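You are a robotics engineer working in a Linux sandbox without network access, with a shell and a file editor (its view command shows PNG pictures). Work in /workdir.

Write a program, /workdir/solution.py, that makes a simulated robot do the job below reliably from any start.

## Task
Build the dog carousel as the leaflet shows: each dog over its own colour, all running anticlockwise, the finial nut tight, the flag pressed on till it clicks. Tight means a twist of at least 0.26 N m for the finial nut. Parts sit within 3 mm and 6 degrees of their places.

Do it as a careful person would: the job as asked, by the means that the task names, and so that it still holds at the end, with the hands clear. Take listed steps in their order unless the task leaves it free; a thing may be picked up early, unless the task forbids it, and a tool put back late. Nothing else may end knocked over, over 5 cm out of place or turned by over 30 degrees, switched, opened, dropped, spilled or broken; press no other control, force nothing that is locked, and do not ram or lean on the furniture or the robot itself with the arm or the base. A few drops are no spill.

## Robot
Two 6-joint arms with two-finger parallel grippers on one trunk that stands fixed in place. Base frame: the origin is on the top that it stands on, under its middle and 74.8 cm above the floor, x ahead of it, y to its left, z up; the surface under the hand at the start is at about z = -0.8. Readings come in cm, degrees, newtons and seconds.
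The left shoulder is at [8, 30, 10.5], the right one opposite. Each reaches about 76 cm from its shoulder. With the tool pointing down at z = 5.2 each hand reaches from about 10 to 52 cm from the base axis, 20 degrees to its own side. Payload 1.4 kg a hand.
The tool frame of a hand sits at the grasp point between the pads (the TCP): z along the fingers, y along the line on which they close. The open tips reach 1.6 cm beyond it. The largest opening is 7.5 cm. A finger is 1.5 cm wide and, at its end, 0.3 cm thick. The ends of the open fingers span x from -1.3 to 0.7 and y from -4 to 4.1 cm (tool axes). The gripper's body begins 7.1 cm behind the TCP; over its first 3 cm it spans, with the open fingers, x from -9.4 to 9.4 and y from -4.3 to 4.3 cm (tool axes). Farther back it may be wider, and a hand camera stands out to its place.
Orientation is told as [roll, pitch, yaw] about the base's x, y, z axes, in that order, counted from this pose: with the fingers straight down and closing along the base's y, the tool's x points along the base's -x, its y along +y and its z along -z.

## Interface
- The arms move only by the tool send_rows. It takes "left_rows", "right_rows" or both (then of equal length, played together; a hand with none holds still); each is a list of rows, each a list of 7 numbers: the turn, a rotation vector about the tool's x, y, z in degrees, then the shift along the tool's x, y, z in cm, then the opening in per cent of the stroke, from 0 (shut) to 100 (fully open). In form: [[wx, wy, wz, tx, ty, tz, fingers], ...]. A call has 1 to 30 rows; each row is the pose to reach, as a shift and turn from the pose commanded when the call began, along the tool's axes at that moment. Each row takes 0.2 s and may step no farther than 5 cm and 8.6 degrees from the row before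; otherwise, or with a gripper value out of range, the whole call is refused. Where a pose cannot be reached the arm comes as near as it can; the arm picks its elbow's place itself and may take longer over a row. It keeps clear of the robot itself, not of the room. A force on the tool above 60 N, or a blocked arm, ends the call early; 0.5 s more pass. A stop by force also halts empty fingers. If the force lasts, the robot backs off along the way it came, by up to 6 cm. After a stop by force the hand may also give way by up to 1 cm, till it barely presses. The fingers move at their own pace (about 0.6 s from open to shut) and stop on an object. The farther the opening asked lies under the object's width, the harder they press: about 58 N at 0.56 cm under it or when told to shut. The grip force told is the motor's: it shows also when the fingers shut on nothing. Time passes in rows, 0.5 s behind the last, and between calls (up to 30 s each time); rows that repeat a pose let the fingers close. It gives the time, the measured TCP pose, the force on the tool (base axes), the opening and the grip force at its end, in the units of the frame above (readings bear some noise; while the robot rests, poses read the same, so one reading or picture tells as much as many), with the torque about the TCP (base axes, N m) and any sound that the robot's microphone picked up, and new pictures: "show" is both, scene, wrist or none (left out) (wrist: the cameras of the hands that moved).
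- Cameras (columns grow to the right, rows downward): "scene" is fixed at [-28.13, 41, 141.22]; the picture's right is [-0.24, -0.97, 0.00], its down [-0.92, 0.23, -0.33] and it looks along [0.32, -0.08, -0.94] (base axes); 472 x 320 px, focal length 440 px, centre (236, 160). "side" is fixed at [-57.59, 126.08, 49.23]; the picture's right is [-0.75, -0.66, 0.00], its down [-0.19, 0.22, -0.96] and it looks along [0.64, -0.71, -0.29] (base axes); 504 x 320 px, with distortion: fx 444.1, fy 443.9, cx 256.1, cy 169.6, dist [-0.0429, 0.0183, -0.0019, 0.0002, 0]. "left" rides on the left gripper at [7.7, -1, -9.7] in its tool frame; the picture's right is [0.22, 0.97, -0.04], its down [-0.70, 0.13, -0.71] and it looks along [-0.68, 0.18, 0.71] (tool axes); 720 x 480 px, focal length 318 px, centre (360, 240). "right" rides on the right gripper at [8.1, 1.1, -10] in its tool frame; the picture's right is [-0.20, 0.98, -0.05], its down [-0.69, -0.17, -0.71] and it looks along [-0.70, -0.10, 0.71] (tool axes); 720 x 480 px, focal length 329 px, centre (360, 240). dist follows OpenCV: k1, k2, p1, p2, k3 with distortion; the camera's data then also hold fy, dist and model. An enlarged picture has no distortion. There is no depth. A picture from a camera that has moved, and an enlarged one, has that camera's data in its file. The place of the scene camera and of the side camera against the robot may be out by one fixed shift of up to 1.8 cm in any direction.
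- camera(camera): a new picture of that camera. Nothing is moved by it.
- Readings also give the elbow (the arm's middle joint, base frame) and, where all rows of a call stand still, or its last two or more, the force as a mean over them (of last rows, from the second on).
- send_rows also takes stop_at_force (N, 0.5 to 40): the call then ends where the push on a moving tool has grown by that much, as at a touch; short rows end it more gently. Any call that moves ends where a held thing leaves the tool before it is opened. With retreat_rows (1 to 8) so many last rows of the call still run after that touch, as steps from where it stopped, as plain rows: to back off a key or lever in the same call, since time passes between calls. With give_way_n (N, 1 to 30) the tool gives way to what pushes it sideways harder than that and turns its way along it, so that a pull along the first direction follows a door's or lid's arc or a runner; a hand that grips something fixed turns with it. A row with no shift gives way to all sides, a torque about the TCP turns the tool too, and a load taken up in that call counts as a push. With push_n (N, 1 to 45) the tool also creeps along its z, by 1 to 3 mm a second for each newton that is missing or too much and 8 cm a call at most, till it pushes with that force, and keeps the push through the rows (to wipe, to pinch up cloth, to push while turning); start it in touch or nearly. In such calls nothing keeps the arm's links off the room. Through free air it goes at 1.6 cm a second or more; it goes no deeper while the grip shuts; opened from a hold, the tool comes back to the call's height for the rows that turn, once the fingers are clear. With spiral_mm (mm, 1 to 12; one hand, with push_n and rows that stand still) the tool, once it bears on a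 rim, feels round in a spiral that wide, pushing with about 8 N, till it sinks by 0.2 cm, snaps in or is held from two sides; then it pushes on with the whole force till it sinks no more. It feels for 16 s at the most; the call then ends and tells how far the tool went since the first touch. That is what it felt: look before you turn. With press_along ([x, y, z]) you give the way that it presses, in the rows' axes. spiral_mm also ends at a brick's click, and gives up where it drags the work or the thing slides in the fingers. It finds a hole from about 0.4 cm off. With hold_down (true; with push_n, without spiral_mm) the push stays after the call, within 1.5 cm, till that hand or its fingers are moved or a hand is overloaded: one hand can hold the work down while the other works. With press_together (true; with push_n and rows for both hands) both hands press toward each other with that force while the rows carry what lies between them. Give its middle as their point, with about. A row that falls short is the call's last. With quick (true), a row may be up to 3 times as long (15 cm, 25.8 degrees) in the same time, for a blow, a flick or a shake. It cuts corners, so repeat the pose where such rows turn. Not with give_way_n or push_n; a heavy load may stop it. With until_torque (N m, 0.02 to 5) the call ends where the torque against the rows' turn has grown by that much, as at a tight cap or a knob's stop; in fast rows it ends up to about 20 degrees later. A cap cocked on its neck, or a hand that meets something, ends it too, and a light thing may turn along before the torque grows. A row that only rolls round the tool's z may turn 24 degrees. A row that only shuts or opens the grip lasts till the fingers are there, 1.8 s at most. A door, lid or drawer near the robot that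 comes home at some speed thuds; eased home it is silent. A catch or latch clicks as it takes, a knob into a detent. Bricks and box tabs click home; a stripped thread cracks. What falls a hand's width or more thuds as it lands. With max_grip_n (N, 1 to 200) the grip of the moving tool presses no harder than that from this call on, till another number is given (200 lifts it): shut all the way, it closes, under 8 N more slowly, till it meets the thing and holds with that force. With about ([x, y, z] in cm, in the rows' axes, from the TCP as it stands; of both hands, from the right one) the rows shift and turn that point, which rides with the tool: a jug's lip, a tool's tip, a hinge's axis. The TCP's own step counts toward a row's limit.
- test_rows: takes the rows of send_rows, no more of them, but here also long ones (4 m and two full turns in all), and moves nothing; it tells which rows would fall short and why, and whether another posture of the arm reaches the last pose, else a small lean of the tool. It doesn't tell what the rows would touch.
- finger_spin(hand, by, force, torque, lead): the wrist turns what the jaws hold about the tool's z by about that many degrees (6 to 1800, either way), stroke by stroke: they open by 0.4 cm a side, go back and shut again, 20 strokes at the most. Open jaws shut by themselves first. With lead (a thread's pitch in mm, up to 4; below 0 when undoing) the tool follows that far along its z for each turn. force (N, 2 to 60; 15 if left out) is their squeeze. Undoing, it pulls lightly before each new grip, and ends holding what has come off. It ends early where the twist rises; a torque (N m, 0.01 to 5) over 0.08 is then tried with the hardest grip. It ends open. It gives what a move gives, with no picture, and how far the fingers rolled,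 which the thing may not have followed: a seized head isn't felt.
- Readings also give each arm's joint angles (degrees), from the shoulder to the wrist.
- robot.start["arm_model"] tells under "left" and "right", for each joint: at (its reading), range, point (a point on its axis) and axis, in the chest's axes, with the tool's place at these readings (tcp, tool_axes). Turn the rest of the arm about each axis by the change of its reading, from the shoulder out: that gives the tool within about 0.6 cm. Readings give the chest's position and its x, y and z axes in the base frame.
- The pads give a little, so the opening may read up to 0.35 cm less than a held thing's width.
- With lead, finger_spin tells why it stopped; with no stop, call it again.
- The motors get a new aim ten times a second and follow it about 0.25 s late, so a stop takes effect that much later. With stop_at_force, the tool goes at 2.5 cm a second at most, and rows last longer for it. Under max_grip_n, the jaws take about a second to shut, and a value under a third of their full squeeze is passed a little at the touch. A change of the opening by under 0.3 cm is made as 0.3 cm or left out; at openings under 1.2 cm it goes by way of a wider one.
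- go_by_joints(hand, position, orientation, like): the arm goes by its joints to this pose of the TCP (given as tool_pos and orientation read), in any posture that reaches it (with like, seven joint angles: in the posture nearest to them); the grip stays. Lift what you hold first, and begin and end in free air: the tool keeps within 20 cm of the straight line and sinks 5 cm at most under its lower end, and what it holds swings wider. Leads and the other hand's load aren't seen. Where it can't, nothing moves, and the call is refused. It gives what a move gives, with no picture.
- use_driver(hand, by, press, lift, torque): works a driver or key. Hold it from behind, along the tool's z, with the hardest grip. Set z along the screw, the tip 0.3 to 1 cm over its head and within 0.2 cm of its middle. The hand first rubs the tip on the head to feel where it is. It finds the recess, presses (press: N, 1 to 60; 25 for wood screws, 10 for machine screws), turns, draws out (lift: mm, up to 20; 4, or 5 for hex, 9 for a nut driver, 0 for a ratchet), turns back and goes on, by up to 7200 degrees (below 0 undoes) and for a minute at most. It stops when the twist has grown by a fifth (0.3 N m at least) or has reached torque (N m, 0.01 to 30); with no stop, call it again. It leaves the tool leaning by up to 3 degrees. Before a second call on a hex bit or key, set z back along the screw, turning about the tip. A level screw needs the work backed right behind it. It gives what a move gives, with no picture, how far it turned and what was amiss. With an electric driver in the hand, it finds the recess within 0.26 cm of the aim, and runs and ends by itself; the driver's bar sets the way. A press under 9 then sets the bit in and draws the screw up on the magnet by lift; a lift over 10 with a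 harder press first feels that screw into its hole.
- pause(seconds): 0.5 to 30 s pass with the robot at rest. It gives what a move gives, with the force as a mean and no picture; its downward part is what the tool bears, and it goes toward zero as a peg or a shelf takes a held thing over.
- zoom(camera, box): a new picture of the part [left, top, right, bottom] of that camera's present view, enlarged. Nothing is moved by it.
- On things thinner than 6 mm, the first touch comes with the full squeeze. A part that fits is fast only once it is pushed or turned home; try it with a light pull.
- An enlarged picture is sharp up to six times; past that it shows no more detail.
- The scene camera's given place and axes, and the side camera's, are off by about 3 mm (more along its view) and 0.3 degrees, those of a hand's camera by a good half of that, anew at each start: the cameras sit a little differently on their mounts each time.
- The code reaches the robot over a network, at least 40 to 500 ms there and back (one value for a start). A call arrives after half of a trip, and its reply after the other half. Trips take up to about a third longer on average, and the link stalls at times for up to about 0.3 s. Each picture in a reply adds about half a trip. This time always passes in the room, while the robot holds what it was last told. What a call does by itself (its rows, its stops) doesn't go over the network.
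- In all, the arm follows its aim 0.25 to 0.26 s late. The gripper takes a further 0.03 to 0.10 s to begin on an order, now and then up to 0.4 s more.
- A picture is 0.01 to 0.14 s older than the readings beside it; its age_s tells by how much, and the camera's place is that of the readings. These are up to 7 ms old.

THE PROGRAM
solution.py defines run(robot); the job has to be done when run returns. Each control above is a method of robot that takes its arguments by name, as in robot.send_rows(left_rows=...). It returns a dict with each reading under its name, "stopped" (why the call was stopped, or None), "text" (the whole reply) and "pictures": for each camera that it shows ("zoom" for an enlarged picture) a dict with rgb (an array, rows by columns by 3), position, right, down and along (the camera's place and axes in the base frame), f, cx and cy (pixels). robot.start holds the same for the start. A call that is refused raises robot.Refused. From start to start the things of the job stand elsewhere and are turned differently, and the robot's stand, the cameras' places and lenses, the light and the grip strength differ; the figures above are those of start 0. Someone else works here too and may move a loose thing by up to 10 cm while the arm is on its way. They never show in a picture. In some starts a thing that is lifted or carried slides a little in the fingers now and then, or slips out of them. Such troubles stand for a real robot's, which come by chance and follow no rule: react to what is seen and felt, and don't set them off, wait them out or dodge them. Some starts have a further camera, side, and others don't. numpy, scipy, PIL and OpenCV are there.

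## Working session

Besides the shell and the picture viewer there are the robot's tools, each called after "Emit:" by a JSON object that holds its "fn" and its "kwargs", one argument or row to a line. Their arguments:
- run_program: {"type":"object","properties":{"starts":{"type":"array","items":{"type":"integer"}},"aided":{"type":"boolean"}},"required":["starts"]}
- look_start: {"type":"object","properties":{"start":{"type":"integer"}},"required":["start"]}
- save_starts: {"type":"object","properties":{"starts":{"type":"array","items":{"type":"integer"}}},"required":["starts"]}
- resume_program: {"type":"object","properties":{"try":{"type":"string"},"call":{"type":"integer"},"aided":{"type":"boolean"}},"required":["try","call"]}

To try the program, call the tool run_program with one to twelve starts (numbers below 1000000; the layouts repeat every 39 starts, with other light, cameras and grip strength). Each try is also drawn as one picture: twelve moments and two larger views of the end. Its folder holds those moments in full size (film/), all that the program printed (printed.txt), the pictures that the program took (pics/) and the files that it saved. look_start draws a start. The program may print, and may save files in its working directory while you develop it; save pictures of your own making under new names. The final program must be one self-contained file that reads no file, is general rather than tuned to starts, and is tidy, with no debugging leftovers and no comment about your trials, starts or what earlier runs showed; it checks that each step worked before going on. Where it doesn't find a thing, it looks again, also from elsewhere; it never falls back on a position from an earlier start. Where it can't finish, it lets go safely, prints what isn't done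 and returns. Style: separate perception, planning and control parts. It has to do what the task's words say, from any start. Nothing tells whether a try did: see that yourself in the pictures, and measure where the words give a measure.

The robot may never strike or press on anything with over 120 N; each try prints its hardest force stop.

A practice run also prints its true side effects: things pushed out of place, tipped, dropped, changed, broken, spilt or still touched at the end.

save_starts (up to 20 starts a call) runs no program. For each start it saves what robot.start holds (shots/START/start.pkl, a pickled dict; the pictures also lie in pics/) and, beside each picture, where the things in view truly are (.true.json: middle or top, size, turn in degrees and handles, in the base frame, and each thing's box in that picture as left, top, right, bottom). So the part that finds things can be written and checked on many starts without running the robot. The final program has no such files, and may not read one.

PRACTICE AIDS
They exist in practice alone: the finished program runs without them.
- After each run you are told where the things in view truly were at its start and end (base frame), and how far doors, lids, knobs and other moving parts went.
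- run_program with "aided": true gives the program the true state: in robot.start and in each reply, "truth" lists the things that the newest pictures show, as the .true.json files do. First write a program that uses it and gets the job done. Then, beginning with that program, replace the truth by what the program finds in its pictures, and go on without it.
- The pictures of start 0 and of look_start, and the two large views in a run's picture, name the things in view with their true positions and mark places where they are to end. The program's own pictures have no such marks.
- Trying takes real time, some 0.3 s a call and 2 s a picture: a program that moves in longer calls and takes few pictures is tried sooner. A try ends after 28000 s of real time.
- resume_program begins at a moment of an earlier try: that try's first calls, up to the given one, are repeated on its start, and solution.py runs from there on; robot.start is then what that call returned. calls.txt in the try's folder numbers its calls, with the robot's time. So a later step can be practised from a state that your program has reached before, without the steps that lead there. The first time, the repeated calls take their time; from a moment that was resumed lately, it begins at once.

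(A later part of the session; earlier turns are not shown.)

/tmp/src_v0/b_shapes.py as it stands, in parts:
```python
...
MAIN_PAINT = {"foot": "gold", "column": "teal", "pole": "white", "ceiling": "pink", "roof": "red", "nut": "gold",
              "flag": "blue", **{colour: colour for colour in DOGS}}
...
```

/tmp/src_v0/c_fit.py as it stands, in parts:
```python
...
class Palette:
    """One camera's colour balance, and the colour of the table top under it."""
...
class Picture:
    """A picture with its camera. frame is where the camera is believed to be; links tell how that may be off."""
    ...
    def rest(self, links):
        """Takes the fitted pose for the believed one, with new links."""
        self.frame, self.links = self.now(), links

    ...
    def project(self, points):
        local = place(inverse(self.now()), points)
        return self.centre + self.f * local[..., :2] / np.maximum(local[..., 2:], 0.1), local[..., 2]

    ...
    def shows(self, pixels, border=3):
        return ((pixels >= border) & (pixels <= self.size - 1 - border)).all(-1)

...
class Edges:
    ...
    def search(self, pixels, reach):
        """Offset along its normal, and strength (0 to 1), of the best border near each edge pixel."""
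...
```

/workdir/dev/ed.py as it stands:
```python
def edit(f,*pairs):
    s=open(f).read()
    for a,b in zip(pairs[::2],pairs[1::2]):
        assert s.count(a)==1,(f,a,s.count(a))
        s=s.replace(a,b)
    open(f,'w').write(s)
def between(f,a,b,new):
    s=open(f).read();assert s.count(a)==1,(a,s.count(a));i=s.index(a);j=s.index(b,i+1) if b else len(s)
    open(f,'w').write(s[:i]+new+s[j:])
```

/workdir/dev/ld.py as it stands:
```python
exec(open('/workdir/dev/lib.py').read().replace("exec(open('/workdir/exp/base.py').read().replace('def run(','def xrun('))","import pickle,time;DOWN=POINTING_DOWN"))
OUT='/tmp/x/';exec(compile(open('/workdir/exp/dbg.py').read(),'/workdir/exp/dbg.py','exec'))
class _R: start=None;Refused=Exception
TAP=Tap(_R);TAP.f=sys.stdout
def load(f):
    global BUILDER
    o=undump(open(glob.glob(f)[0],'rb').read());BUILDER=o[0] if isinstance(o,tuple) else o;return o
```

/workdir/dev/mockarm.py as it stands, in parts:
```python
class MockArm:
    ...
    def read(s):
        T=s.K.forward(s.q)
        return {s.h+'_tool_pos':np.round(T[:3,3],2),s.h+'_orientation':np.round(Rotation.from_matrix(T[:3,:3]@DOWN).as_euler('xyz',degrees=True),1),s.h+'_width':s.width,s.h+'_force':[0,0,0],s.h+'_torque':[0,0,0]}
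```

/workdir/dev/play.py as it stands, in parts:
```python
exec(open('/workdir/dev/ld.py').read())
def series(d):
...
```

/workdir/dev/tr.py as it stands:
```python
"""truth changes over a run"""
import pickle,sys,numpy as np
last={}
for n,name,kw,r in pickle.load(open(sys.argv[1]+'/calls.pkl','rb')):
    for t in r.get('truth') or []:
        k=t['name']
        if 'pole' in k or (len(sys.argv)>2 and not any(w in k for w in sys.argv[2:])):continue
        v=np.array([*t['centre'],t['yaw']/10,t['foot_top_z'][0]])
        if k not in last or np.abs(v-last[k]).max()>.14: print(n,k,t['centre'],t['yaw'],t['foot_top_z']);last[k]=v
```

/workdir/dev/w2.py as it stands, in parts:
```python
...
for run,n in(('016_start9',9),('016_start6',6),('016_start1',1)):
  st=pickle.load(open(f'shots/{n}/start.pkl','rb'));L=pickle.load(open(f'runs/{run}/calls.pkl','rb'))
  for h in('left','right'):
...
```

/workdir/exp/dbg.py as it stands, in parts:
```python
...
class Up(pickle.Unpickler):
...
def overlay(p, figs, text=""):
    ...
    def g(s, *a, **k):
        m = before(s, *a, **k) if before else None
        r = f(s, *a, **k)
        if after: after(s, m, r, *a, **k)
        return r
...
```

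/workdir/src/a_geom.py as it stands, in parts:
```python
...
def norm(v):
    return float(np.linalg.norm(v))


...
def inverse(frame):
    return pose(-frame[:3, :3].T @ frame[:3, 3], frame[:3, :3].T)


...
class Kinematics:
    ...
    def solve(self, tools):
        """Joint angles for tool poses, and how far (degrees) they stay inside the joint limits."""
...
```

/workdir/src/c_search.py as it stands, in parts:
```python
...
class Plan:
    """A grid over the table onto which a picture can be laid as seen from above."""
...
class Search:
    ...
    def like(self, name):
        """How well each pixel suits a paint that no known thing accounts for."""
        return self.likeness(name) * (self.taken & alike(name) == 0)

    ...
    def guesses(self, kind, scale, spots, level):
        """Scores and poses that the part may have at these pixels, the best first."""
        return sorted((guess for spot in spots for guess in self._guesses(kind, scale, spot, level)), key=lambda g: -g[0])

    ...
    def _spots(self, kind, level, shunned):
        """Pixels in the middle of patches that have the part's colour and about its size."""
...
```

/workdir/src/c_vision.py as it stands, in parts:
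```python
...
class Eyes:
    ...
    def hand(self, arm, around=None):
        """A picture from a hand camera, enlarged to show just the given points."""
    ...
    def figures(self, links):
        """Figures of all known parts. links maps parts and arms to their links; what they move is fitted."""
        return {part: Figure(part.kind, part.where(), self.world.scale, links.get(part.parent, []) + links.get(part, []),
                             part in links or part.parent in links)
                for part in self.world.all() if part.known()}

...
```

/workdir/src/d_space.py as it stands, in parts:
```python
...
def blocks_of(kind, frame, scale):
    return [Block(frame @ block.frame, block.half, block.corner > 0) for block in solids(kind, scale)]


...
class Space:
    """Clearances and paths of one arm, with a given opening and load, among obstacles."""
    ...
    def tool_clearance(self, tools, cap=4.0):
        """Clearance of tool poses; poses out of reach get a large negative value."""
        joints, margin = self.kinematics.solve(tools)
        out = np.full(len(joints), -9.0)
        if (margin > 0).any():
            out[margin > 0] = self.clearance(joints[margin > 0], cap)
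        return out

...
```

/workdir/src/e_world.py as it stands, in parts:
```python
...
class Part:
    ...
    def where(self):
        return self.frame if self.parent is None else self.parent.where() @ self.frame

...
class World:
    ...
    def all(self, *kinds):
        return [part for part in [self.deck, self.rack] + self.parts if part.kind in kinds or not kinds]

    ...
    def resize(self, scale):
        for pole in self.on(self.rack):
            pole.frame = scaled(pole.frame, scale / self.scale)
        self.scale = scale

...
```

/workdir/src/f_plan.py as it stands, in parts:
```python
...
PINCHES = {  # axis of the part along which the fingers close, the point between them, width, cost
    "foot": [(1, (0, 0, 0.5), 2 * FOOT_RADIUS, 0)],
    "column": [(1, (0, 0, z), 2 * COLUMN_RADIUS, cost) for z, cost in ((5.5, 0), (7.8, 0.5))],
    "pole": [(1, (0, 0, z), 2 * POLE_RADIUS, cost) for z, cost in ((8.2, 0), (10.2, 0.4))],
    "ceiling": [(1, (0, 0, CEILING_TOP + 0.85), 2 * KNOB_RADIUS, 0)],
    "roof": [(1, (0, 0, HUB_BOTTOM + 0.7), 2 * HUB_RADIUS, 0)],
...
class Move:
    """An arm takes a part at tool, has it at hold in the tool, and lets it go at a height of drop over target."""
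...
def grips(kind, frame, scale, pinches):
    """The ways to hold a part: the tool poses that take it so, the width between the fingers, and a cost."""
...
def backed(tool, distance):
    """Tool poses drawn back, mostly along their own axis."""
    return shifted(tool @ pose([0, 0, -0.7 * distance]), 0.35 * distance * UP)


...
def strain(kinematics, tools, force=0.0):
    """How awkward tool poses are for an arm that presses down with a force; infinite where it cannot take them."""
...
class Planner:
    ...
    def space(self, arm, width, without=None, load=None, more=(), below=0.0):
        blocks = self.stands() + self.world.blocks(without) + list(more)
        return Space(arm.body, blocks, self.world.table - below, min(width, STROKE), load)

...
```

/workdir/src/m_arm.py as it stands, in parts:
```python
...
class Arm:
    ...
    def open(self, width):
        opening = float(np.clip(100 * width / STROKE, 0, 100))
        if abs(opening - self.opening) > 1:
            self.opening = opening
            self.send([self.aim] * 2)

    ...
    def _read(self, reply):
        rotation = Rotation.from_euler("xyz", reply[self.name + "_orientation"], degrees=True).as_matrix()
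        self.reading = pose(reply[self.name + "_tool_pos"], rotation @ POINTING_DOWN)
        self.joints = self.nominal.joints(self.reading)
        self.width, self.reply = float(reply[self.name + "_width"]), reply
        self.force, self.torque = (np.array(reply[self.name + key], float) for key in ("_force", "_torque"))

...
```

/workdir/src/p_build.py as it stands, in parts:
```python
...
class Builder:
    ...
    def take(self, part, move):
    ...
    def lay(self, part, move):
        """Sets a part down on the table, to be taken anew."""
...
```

```bash
cd /workdir && export OMP_NUM_THREADS=1 && dev/lg runs/031_start7 'measure (purple|roof)|plan (purple|roof)' 170 | cut -c1-170 | awk 'NR<6 || (NR>17 && NR<28)'; echo; dev/lg runs/031_start12 'TROUBLE|LOSE|  > |plan (nut|flag)' 200; python3 dev/tr.py runs/031_start12 deck | tail -12; grep -A22 Traceback runs/031_start12/log.txt | grep File
```

```text
871 plan purple [14.4 13.77 .4]y-81 right w1.2 lean22 q[76. 29. 94. 40. 81. -20.] drop2.7 c2.4 
895 measure purple .14 n133 g2 p2 d[-1.05 -.19 -.02 -.02 -.04 .19] deck 264/313[-.87 .03 -.04] pole 353/430 hand[-.13 -.06 -.29]
895 measure purple .13 n149 g2 p2 d[.26 3.54 -2.05 -.1 .09 .02] deck 258/313[-.85 .05 -.05] pole 355/429 hand[-.11 -.07 -.29]
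900 plan purple [32.55 -29.5 33.41]y-180t31.0 right w1.2 lean22 q[76. 29. 92. 42. 81. -20.] drop2.7 c2.0 
905 measure purple .12 n140 g2 p2 d[-3.01 -.85 -.13 .04 -.1 -.07] deck 251/314[.7 -. .03] pole 352/421 hand[-.03 -.12 -.32]
948 measure purple .36 n126 g2 p2 d[-1.81 .35 -1.7 -.19 .28 .44] deck 198/307[2.32 -.03 .15] pole 345/417 hand[-.03 -.12 -.31]
952 measure purple .91 n114 g1 p2 d[3.39 2.12 .62 -.09 .1 .15] deck 189/314[.56 .05 -.01] pole 343/421 hand[-.19 -.05 -.38]
1044 plan roof [44.82 -18.71 .4]y0 right w2.6 lean34 q[14. 12. 115. 23. 89. .] drop0.0 c0.7 
1062 measure roof .73 n182 g1 p1 d[-.67 1.06 -. -.06 -.12 .03] deck 0/0[. . .] hand[. . .]
1062 measure roof .73 n182 g1 p1 d[-.67 1.07 -.01 -.06 -.12 .03] deck 0/0[. . .] hand[. . .]
1072 plan roof [33.08 -29.2 30.72]y-15t19.2 right w2.6 lean33 q[14. 12. 114. 24. 89. .] drop0.0 c0.2 
1076 measure roof .71 n182 g1 p1 d[-.53 1.15 -.01 -.08 -.11 .04] deck 0/0[. . .] hand[. . .]
1076 measure roof .71 n182 g1 p1 d[-.5 1.16 -.01 -.08 -.11 .04] deck 0/0[. . .] hand[. . .]
1085 plan roof [33.13 -29.28 30.72]y-16t19.6 right w2.6 lean33 q[14. 12. 114. 24. 89. .] drop0.0 c0.2 
1088 measure roof .73 n182 g1 p1 d[-.43 1.16 -.01 -.08 -.11 .04] deck 0/0[. . .] hand[. . .]

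444 > send_rows right hand out of reach, approached as far as the arm can: row 15 (row 15: the arm would meet the other arm; short by .6 cm and .0 degrees)
445 !! TROUBLE the right arm was stopped: out of reach
445 !! TROUBLE the right arm was stopped: out of reach
1025 plan nut [22.05 -7.77 .4]y0 left w2.6 lean34 q[67. 12. 120. 14. 94. 7.] drop0.0 c1.7 
1075 plan nut [37.61 -.4 17.89]y-15 right w2.6 lean34 q[38. 23. 63. 69. 65. -49.] drop0.0 c1.1 
1447 plan flag [15.35 11.97 1.17]y-125t90.0 right w1.5 lean4 q[83. 44. 66. 65. 87. -64.] drop0.0 c1.0 
1451 > send_rows right hand out of reach, approached as far as the arm can: row 10 (row 10: the arm would meet the other arm; short by .6 cm and 1.0 degrees)
1451 !! TROUBLE the right arm was stopped: out of reach
1451 !! TROUBLE the right arm was stopped: out of reach
1453 plan flag [15.35 11.97 1.17]y-125t90.0 right w1.5 lean4 q[83. 44. 66. 65. 87. -64.] drop0.0 c2.5 
1456 > send_rows right hand out of reach, approached as far as the arm can: row 11 (row 11: the arm would meet the other arm; short by .6 cm and 2.0 degrees)
1456 !! TROUBLE the right arm was stopped: out of reach
1456 !! TROUBLE the right arm was stopped: out of reach
1459 plan flag [15.35 11.97 1.17]y-125t90.0 right w1.5 lean4 q[83. 44. 66. 65. 87. -64.] drop0.0 c4.0 
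1462 > send_rows right hand out of reach, approached as far as the arm can: row 7 (row 7: the arm would meet the other arm; short by .3 cm and 1.0 degrees)
1462 !! TROUBLE the right arm was stopped: out of reach
1462 !! TROUBLE the right arm was stopped: out of reach
1465 plan flag [15.35 11.97 1.17]y-125t90.0 left w1.5 lean28 q[69. -33. 153. 36. 105. 32.] drop0.0 c5.4 
1469 !! LOSE deck check sure
1469 !! TROUBLE something has been moved
1483 !! LOSE rack check sure
1483 !! LOSE flag check sure
1398 carousel deck [37.9, -0.4, 8.9] 109.0 [0.0, 17.8]
1413 carousel deck [37.8, -0.4, 8.9] 107.0 [0.0, 17.8]
1416 carousel deck [37.8, -0.3, 8.9] 105.0 [0.0, 17.8]
1419 carousel deck [37.8, -0.3, 8.9] 103.0 [0.0, 17.8]
1429 carousel deck [38.0, -0.3, 8.9] 103.0 [0.0, 17.9]
1451 carousel deck [25.9, 15.5, 8.9] 142.0 [0.0, 17.8]
1453 carousel deck [28.5, 14.1, 8.9] 137.0 [0.0, 17.8]
1456 carousel deck [24.0, 13.9, 8.9] 135.0 [0.0, 17.8]
1462 carousel deck [21.3, 14.2, 9.4] 119.0 [-0.4, 19.2]
1464 carousel deck [21.3, 12.9, 8.9] 115.0 [0.0, 17.8]
1468 carousel deck [16.0, 4.2, 8.9] 130.0 [0.0, 17.8]
1472 carousel deck [16.6, 4.9, 8.9] 121.0 [0.0, 17.8]
  File "solution.py", line 2913, in run
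  File "solution.py", line 2772, in run
  File "solution.py", line 2479, in build
  File "solution.py", line 2839, in g
  File "solution.py", line 2489, in advance
  File "solution.py", line 2415, in seek
  File "solution.py", line 2839, in g
  File "solution.py", line 1166, in find
  File "solution.py", line 945, in rack
```

```bash
cd /workdir && export OMP_NUM_THREADS=1 && cat > dev/mvs <<'E'
#!/bin/bash
awk -v a=$2 -v b=$3 '$1>=a && $1<=b' $1/moves.txt | sed -E 's/  +/ /g; s/\[ /[/g; s/ \]/]/g; s/([ \[-])0\./\1./g; s/ T \[[^]]*\]//; s/err \[[^ ]+ [^ ]+ [^ ]+ /e[/'
E
chmod +x dev/mvs; dev/lg runs/031_start11 . 260 | awk '$1>=1546 && $1<=1556'; dev/mvs runs/031_start11 1550 1557; echo; dev/lg runs/031_start4 'plan blue|lower' 150| awk '$1>490 && $1<553'; dev/mvs runs/031_start4 544 550; dev/lg runs/031_start14 'plan orange|lower|measure orange' 150| awk '$1>=767 && $1<830';  dev/mvs runs/031_start14 818 825
```

```text
1546 press 30 F[-.6 -1.1 23.2] T[.47 -.17 -.01] err[-.01 -.22 -.46 -1.4] 
1547 press 33 F[2.9 3.4 30.4] T[.42 -.16 .04] err[.13 -.34 -.44 -1.48] 
1550 > send_rows stops so far: 1 | stopped in row 2 (right hand): the arm was blocked (hand on something outside); the commanded pose is now the measured one
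1550 press 36 F[1.6 -.7 2.3] T[.15 .19 .07] err[-.48 .65 .68 .34] stopped in row 2 (right hand): the arm was blocked (hand on something outside); the commanded pose is now the measured one
1551 > send_rows stops so far: 1
1551 press 0 F[-3.4 -5.4 -1.7] T[.13 -.07 -.12] err[-.03 -.39 -.55 -.5] 
1552 > send_rows stops so far: 1
1553 > send_rows stops so far: 1
1554 > send_rows stops so far: 1
1555 > send_rows stops so far: 1
1556 > go_by_joints stops so far: 1
1556 !! TROUBLE the right arm was stopped: held up
1550 r 2 at [31.4 7.47 22.5] trail [. . .] err F [1.6 -.7 2.3] w .58
1551 r 8 at [31.01 6.92 22.] trail [.39 .56 .48] err F [-3.4 -5.4 -1.7] w .58
1552 r 2 at [31.44 6.48 22.04] trail [-.04 1. .43] err F [-1.2 -3.8 .2] w 2.27
1553 r 5 at [30.8 5.5 24.2] trail [.87 .9 1.61] e[-.65 -.98 -1.84] F [-3.6 -6.8 -6.3] w 2.3
1554 l 24 at [-1.56 53.3 33.17] trail [-.37 -.23 -.62] err F [2.3 -1.3 -5.7] w 1.48
1555 r 14 at [30.96 -28.75 35.38] trail [-.18 -.04 -1.31] err F [1.9 2.5 5.7] w 2.3
1557 l 1 at [-1.44 53.08 33.24] trail [-.27 -.18 -.95] err F [.4 2.3 6.8] w 1.48

494 lower 5 calls, short .24 F[-.3 -1.3 2.]
498 plan blue [14.92 -9.55 .4]y49 right w1.2 lean16 q[65. -13. 140. 37. 95. 17.] drop2.7 c2.3 
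539 lower 10 calls, short .03 F[4.6 3.6 2.3]
549 lower 10 calls, short .01 F[-2.6 -1.6 -.5]
544 r 2 at [37.47 -8.6 10.47] trail [-. .02 -.12] e[.03 -.01 .07] F [1.4 .2 1.1] w 1.12
545 r 2 at [37.41 -8.54 10.06] trail [.03 -.03 -.12] e[-.03 .05 .09] F [1.7 .8 .9] w 1.12
546 r 2 at [37.46 -8.64 9.8] trail [.06 -.06 -.25] e[.02 -.05 .24] F [.8 .6 .6] w 1.12
547 r 2 at [37.44 -8.52 9.52] trail [-.02 -.02 -.32] e[-. .08 .22] F [-.6 -.2 1.] w 1.12
548 r 2 at [37.49 -8.68 9.22] trail [.03 -.06 -.33] e[.05 -.08 .2] F [3.4 1.4 1.6] w 1.12
549 r 1 at [37.4 -8.56 8.87] trail [-.02 . -.33] e[-.04 .04 .01] F [-2.6 -1.6 -.5] w 1.12
550 r 2 at [37.44 -8.53 8.88] trail [-.06 -.03 -.34] err F [.6 -.3 1.] w 2.03
767 plan orange [32.95 17.55 .4]y-80 left w1.2 lean16 q[22. 6. 122. 42. 76. -57.] drop2.7 c2.1 
788 measure orange .84 n152 g2 p2 d[.07 -.13 .02 .08 .01 -.04] deck 342/398[.13 -.04 .03] pole 262/361 hand[-.1 -.01 .14]
793 measure orange .87 n166 g1 p2 d[.06 .22 .02 -.01 . .] deck 390/456[-.08 -.03 -.02] pole 253/347 hand[-.06 .05 .08]
815 lower 16 calls, short -.18 F[-1.7 2.4 -1.4]
824 lower 9 calls, short -.01 F[-.6 .6 .]
818 l 2 at [31.03 -2.89 11.34] trail [.05 .02 .16] e[. -.03 -.03] F [2.1 -3.5 2.2] w 1.13
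819 l 2 at [31.07 -2.89 11.06] trail [.03 .05 .1] e[.04 -.03 .22] F [2.3 -3.7 1.5] w 1.13
820 l 2 at [31.04 -2.8 10.67] trail [.08 -. .11] e[.01 .05 .11] F [2.9 -3.2 1.] w 1.13
821 l 2 at [30.98 -2.75 9.89] trail [.16 -.06 .48] e[-.05 .1 -.28] F [2. -4.5 .6] w 1.13
822 l 2 at [31. -2.9 9.5] trail [.09 -.02 .22] e[-.03 -.05 .11] F [.7 -.8 .6] w 1.13
823 l 1 at [31.08 -2.93 9.07] trail [.03 .08 -.21] e[.05 -.08 .06] F [1.6 -1.6 1.9] w 1.13
824 l 1 at [30.96 -2.81 8.99] trail [-.06 .27 -.15] e[-.07 .05 -.01] F [-.6 .6 .] w 1.13
825 l 2 at [30.91 -2.82 8.97] trail [-.01 .28 -.13] err F [-.3 -.8 .2] w 2.02
```

```bash
cd /workdir && export OMP_NUM_THREADS=1 && dev/lg runs/031_start7 . 160 | awk '$1>=1055 && $1<=1063' | grep -v measure; dev/lg runs/031_start0 'find' 100 | awk '$1>100 && $1<200' | cut -c1-60 | tr '\n' ';'; ls runs/031_start0/pics | sed -n 130,150p | tr '\n' ' '; python3 - <<'E'
import cv2,glob,numpy as np,pickle
c=cv2.imread(glob.glob('runs/031_start0/o*_layout.jpg')[0])[150:750,250:1000]
L=pickle.load(open('runs/031_start0/calls.pkl','rb'))
P=[n for n,name,kw,r in L if name in('camera','zoom')];fs=sorted(glob.glob('runs/031_start0/pics/*.png'))
print(len(P),len(fs))
cv2.imwrite('v/a.png',c)
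E
```

```text
1057 shut 2.48 33.9
1061 !! TROUBLE the left arm has no free way
1061 watcher None
1063 !! TROUBLE the roof is not seen over its place
103 find foot None green None red [16.42 33.28 .4]y112 purpl;118 find foot None green [1.35 56.24 .4]y-48;124 find foot None green None;127 find foot None green None;130 find foot None green [25.37 20.58 .4]y-7;138 find foot None;141 find foot None;144 find foot None;148 find foot None;152 find foot None;156 find foot None;159 find foot None;163 find foot None;166 find foot None;169 find foot None;172 find foot None;175 find foot None;178 find foot None;182 find foot None;185 find foot None;189 find foot None;192 find foot None;1030_zoom.png 1031_zoom.json 1031_zoom.png 1032_zoom.json 1032_zoom.png 1035_scene.json 1035_scene.png 1036_zoom.json 1036_zoom.png 1037_zoom.json 1037_zoom.png 1038_zoom.json 1038_zoom.png 1039_zoom.json 1039_zoom.png 103_zoom.json 103_zoom.png 1040_zoom.json 1040_zoom.png 1041_zoom.json 1041_zoom.png 542 546
```

View /workdir/v/a.png

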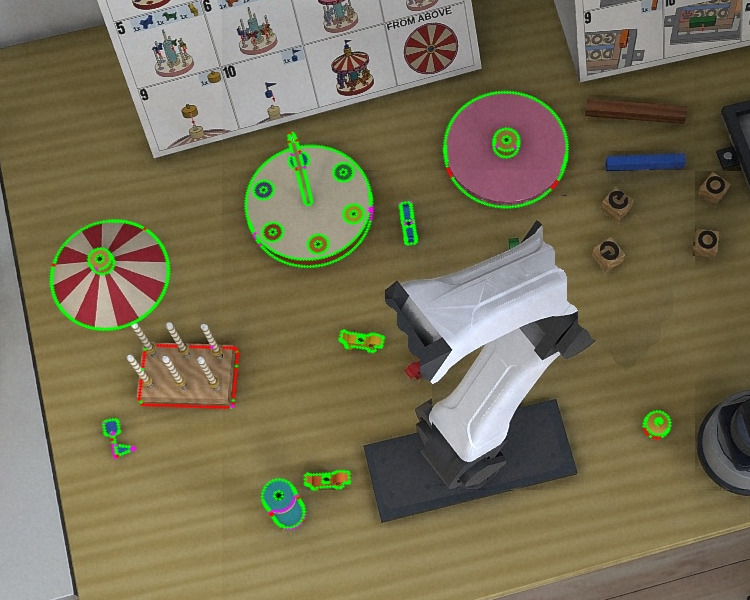

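```bash
cd /workdir && export OMP_NUM_THREADS=1 && cat >> dev/ld.py <<'E'
import json
def repic(d,n,B):
    """the hand picture of call n, with the arms set as they were"""
    L=pickle.load(open(d+'/calls.pkl','rb'))
    for k,name,kw,r in L:
        if k>=n: break
        for A in B.arms:
            if A.name+'_rows' in kw: A._read(r)
    f=glob.glob(f'{d}/pics/{n:03d}_*.png')[0];data=json.load(open(f[:-4]+'.json'));data['rgb']=cv2.imread(f)[...,::-1]
    class R:
        def camera(s,camera):return {'pictures':{camera:data}}
    B.eyes.robot=R();return B.eyes.hand(B.arms[kw['camera']=='right'])
E
cat > /tmp/t.py <<'E'
exec(open('/workdir/dev/ld.py').read())
d='runs/031_start0';B=load(d+'/k0076*');w=B.world;ims=[]
foot=np.array([19.2,21.4,1.0])
for n in (103,118,124,127,130,138,141,144,148,152,156,159,163,166):
    p=repic(d,n,B);p.rest([]);u,z=p.project(foot)
    if p.shows(u):
        S=B.eyes.search(p);S.take(B.eyes.figures({}).values());sp=S._spots('foot',w.table,[])
        print(n,u,'taken',S.taken[int(u[1]),int(u[0])],'spots',[int(norm(s-u)) for s in sp[:8]],[round(g[0],2) for g in S.guesses('foot',w.scale,[u],w.table)[:3]])
        im=overlay(p,[],str(n));cv2.circle(im,(int(u[0]),int(u[1])),50,(0,0,255),2)
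        lk=cv2.cvtColor(np.uint8(255*S.like(MAIN_PAINT['foot'])),8);lk[S.taken<0]=(80,0,0)
        ims.append(cv2.resize(np.vstack([im,lk]),(330,440)))
cv2.imwrite('v/a.png',np.hstack(ims[:4]))
E
python3 /tmp/t.py; sed -n 1,16p src/b_shapes.py | tail -11; sed -n 8,62p src/c_fit.py
```

```text
DOGS = ("red", "orange", "yellow", "green", "blue", "purple")
PAINTS = {  # hue, its tolerance, saturation
    "red": (2, 14, 0.67), "orange": (23, 13, 0.73), "yellow": (49, 13, 0.73), "green": (131, 28, 0.43),
    "blue": (-138, 20, 0.62), "purple": (-96, 20, 0.5), "gold": (43, 14, 0.6), "teal": (-175, 22, 0.55),
    "pink": (-19, 22, 0.39), "wood": (36, 16, 0.38), "wine": (-5, 22, 0.6), "cream": (48, 0, 0.15),
    "white": (0, 0, 0.05), "steel": (0, 0, 0.05), "dark": (0, 0, 0), "stripes": (0, 0, 0),
    "gilt": (43, 14, 0.6),
}
PAINT = {name: index for index, name in enumerate(PAINTS)}
NOTHING = -1
    """Hue (degrees), saturation and value of colours."""
    r, g, b = rgb[..., 0], rgb[..., 1], rgb[..., 2]
    value = np.maximum(np.maximum(r, g), b)
    saturation = (value - np.minimum(np.minimum(r, g), b)) / (value + 6.0)
    return np.degrees(np.arctan2(0.866 * (g - b), r - (g + b) / 2)), saturation, value


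def ramp(x, zero, one):
    return np.clip((x - zero) / (one - zero), 0.0, 1.0)


class Palette:
    """One camera's colour balance, and the colour of the table top under it."""

    def __init__(self, gain=(1, 1, 1), table=None):
        self.gain, self.table = np.float32(gain) / np.float32(np.mean(gain)), table

    @classmethod
    def from_whites(cls, rgb):
        rgb = np.float32(rgb).reshape(-1, 3)
        rgb = rgb[rgb.max(1) < 250]
        return cls(1 / np.median(rgb[rgb.min(1) >= np.percentile(rgb.min(1), 92)], 0))

    def bare(self, hue, saturation):
        """How much (0 to 1) colours look like the table top."""
        if self.table is None:
            return 0 * hue
        own_hue, own, _ = hue_of(self.table)
        return np.exp(-((wrap(hue - own_hue) * own / 3.0) ** 2 + ((saturation - own) / 0.1) ** 2) ** 2)

    def likeness(self, paint, hue, saturation, value):
        """How well (0 to 1) colours suit a paint; value is 1 at the picture's usual brightness."""
        name = list(PAINTS)[paint]
        own_hue, tolerance, own = PAINTS[name]
        if name == "stripes":
            return np.maximum(*(self.likeness(PAINT[p], hue, saturation, value) for p in ("red", "cream")))
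        if name == "dark":
            return ramp(value, 0.8, 0.35)
        if not tolerance:
            like = ramp(saturation, own + 0.28, own + 0.12) * ramp(value, 0.25, 0.5 if name == "steel" else 0.75)
        else:
            like = np.exp(-(wrap(hue - own_hue) / tolerance) ** 2) * ramp(value, 0.05, 0.2)
            like = like * ramp(saturation, 0.45 * own, 0.82 * own)
        if name == "wood":
            return like * ramp(saturation, own + 0.3, own + 0.15) * (1 - 0.5 * self.bare(hue, saturation))
        return like * (1 - 0.85 * self.bare(hue, saturation))


class Picture:
    """A picture with its camera. frame is where the camera is believed to be; links tell how that may be off."""

    def __init__(self, data, palette, frame=None, links=(), screen=None):
        self.rgb = np.asarray(data["rgb"], np.float32) * palette.gain
        self.f, self.centre = float(data["f"]), np.array([data["cx"], data["cy"]], float) - 0.5
        self.frame = self.told(data) if frame is None else frameTraceback (most recent call last):
  File "/tmp/t.py", line 5, in <module>
    p=repic(d,n,B);p.rest([]);u,z=p.project(foot)
  File "<string>", line 16, in repic
IndexError: list index out of range
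```

View /workdir/v/a.png

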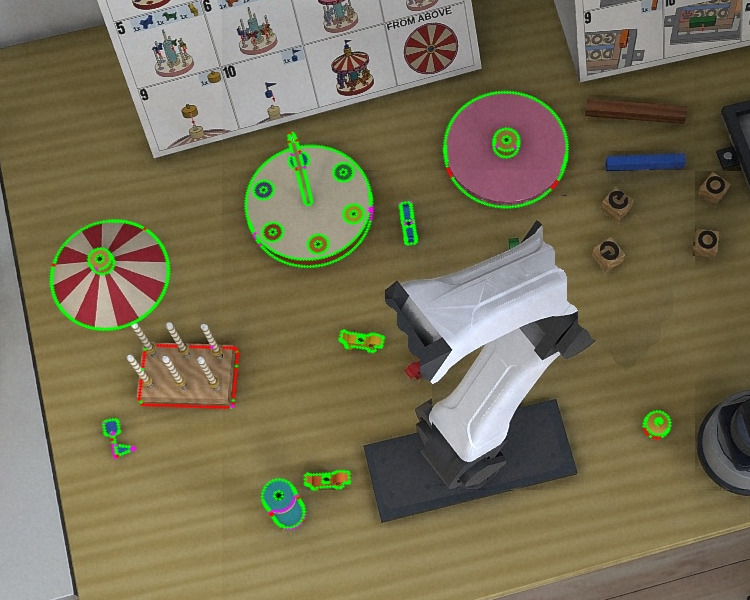

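```bash
cd /workdir && export OMP_NUM_THREADS=1 && ls runs/031_start0/pics/*.png | sed 's/.*\///' | sort -n | sed -n 62,80p | tr '\n' ' '; python3 - <<'E'
import pickle
L=pickle.load(open('runs/031_start0/calls.pkl','rb'))
print([(n,kw['camera'][0]) for n,name,kw,r in L if name in('camera','zoom') and 99<n<170])
E
tail -12 dev/ld.py | head -3
```

```text
116_zoom.png 117_zoom.png 118_zoom.png 119_zoom.png 120_zoom.png 124_zoom.png 126_zoom.png 129_zoom.png 133_zoom.png 136_zoom.png 141_zoom.png 145_zoom.png 148_zoom.png 152_zoom.png 155_zoom.png 157_zoom.png 160_zoom.png 164_zoom.png 167_zoom.png [(100, 's'), (103, 'l'), (105, 'l'), (108, 'l'), (111, 'l'), (114, 'l'), (118, 'r'), (121, 'l'), (124, 'l'), (127, 'l'), (130, 'l'), (132, 'l'), (135, 'l'), (138, 'l'), (141, 'l'), (144, 'l'), (148, 'l'), (152, 'l'), (156, 'r'), (159, 'l'), (163, 'l'), (166, 'l'), (169, 'r')]
import json
def repic(d,n,B):
    """the hand picture of call n, with the arms set as they were"""
```

```bash
cd /workdir && export OMP_NUM_THREADS=1 && python3 - <<'E'
exec(open('dev/ed.py').read())
edit('dev/ld.py',"f=glob.glob(f'{d}/pics/{n:03d}_*.png')[0]","P=[c[0] for c in L if c[1] in('camera','zoom')];f=sorted(glob.glob(d+'/pics/*.png'),key=lambda f:int(f.split('/')[-1].split('_')[0]))[P.index(n)-len(P)]")
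E
python3 /tmp/t.py
```

```text
130 [323.58 255.87] taken 0 spots [388, 34, 248, 181, 317, 293, 149] [0.18]
```

View /workdir/v/a.png

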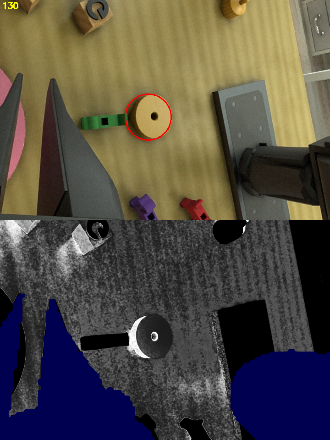

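```bash
cd /workdir && export OMP_NUM_THREADS=1 && cat > /tmp/t.py <<'E'
exec(open('/workdir/dev/ld.py').read())
ims=[]
for n in [k for k in range(39) if k!=23]+[62,0]:
    s=pickle.load(open(f'shots/{n}/start.pkl','rb'));p=Picture(s['pictures']['scene'],Palette())
    pl=Plan(p,(-15,35),(45,100),.45);im=np.ascontiguousarray(np.uint8(np.clip(pl.lay(p.rgb,0)*130/p.level,0,255))[...,::-1])
    c=(np.array([13,71])-pl.low)/.45;cv2.circle(im,(int(c[1]),int(c[0])),16,(0,0,255),1)
    im=np.ascontiguousarray(im[::-1,::-1]);cv2.putText(im,str(n),(2,12),0,.4,(0,255,255));ims.append(im)
    print(p.frame[:3,3].round().astype(int),end='')
cv2.imwrite('v/a.png',np.vstack([np.hstack(ims[k:k+8]) for k in range(0,40,8)]))
B=load('runs/031_start2/k1368_flag.pk');w=B.world;f=w.all('flag')[0];print()
for tools,width,c in grips('flag',f.where(),w.scale,PINCHES['flag']):
    for A in B.arms:
        q,m=A.kinematics.solve(tools)
        if m[0]>0:
            mvv=Move(A,tools[0],inverse(tools[0])@f.where(),width)
            print(A.name,q[0].round(),[round(float(strain(A.kinematics,t)[0]),1) for t in (tools,backed(tools,4))],B.planner.space(A,width+1.7,f,below=1).tool_clearance(tools),Space(A.body,blocks_of('flag',f.where(),w.scale),w.table,width+1.7).tool_clearance(tools))
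E
python3 /tmp/t.py | sed -E 's/  +/ /g'
```

```text
[-28 41 141][ 2 43 115][ 13 -11 95][ 4 14 116][ 1 -9 103][ 6 -11 99][ 5 -8 94][12 -6 98][ 9 -4 105][ 28 2 110][ 13 -20 100][11 16 95][ 6 -3 96][ 3 66 114][ 16 -10 97][ -2 -7 132][ 4 9 107][ 40 0 105][ 19 52 110][ 0 8 104][ 10 -9 103][ 49 31 119][-17 16 135][ 10 6 104][ 52 21 114][ 5 0 105][ 3 -11 96][ 59 21 148][-14 9 106][ 11 14 110][14 -8 97][ 10 8 105][ 4 7 110][-18 16 144][ 5 7 108][ 4 57 114][ 22 -4 104][ 0 -33 129][ 0 -10 109][-28 41 141]
left [ 52. -5. 151. 58. 109. -34.] [0.8, 0.4] [-1.16] [-0.16]
left [ 49. -13. 152. 58. 107. -39.] [0.9, 0.5] [-1.49] [-0.69]
left [ 45. -20. 154. 58. 105. -44.] [0.9, 0.6] [-1.77] [-1.14]
left [ 40. -28. 155. 59. 102. -50.] [1.0, 0.6] [-1.99] [-1.48]
left [ 33. -35. 156. 60. 99. -57.] [1.1, 0.7] [-2.11] [-1.7]
left [ 25. -41. 157. 61. 94. -66.] [1.1, 0.8] [-2.14] [-1.82]
left [ 14. -45. 157. 63. 89. -76.] [1.2, 0.8] [-2.11] [-2.06]
left [ 2. -47. 157. 65. 82. -89.] [1.2, 0.9] [-2.21] [-2.21]
left [ -12. -45. 156. 67. 76. -103.] [1.3, 0.9] [-2.28] [-2.28]
left [ -25. -41. 156. 69. 72. -116.] [inf, inf] [-2.38] [-2.38]
left [-64. -5. 151. 58. 76. 22.] [0.7, 0.4] [-1.16] [-0.16]
left [-61. -13. 152. 58. 78. 26.] [0.8, 0.5] [-1.49] [-0.7]
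left [-57. -20. 154. 58. 80. 31.] [0.9, 0.5] [-1.77] [-1.14]
left [-52. -28. 155. 59. 83. 37.] [1.0, 0.6] [-1.99] [-1.48]
left [-45. -35. 156. 60. 86. 44.] [1.0, 0.7] [-2.11] [-1.7]
left [-36. -41. 157. 61. 91. 53.] [1.1, 0.7] [-2.14] [-1.82]
left [-26. -45. 157. 63. 96. 64.] [1.1, 0.8] [-2.11] [-2.06]
left [-13. -47. 157. 65. 102. 76.] [1.2, 0.8] [-2.21] [-2.21]
left [ 0. -45. 156. 67. 108. 90.] [1.2, 0.9] [-2.28] [-2.28]
left [ 13. -41. 156. 69. 113. 104.] [1.2, 0.9] [-2.38] [-2.38]
left [ 24. -35. 155. 71. 116. 116.] [inf, inf] [-2.32] [-2.32]
right [ 78. 60. 47. 37. 77. -15.] [0.2, 0.1] [-2.28] [0.24]
right [ 77. 53. 62. 22. 75. -15.] [0.1, 0.1] [-2.18] [0.24]
```

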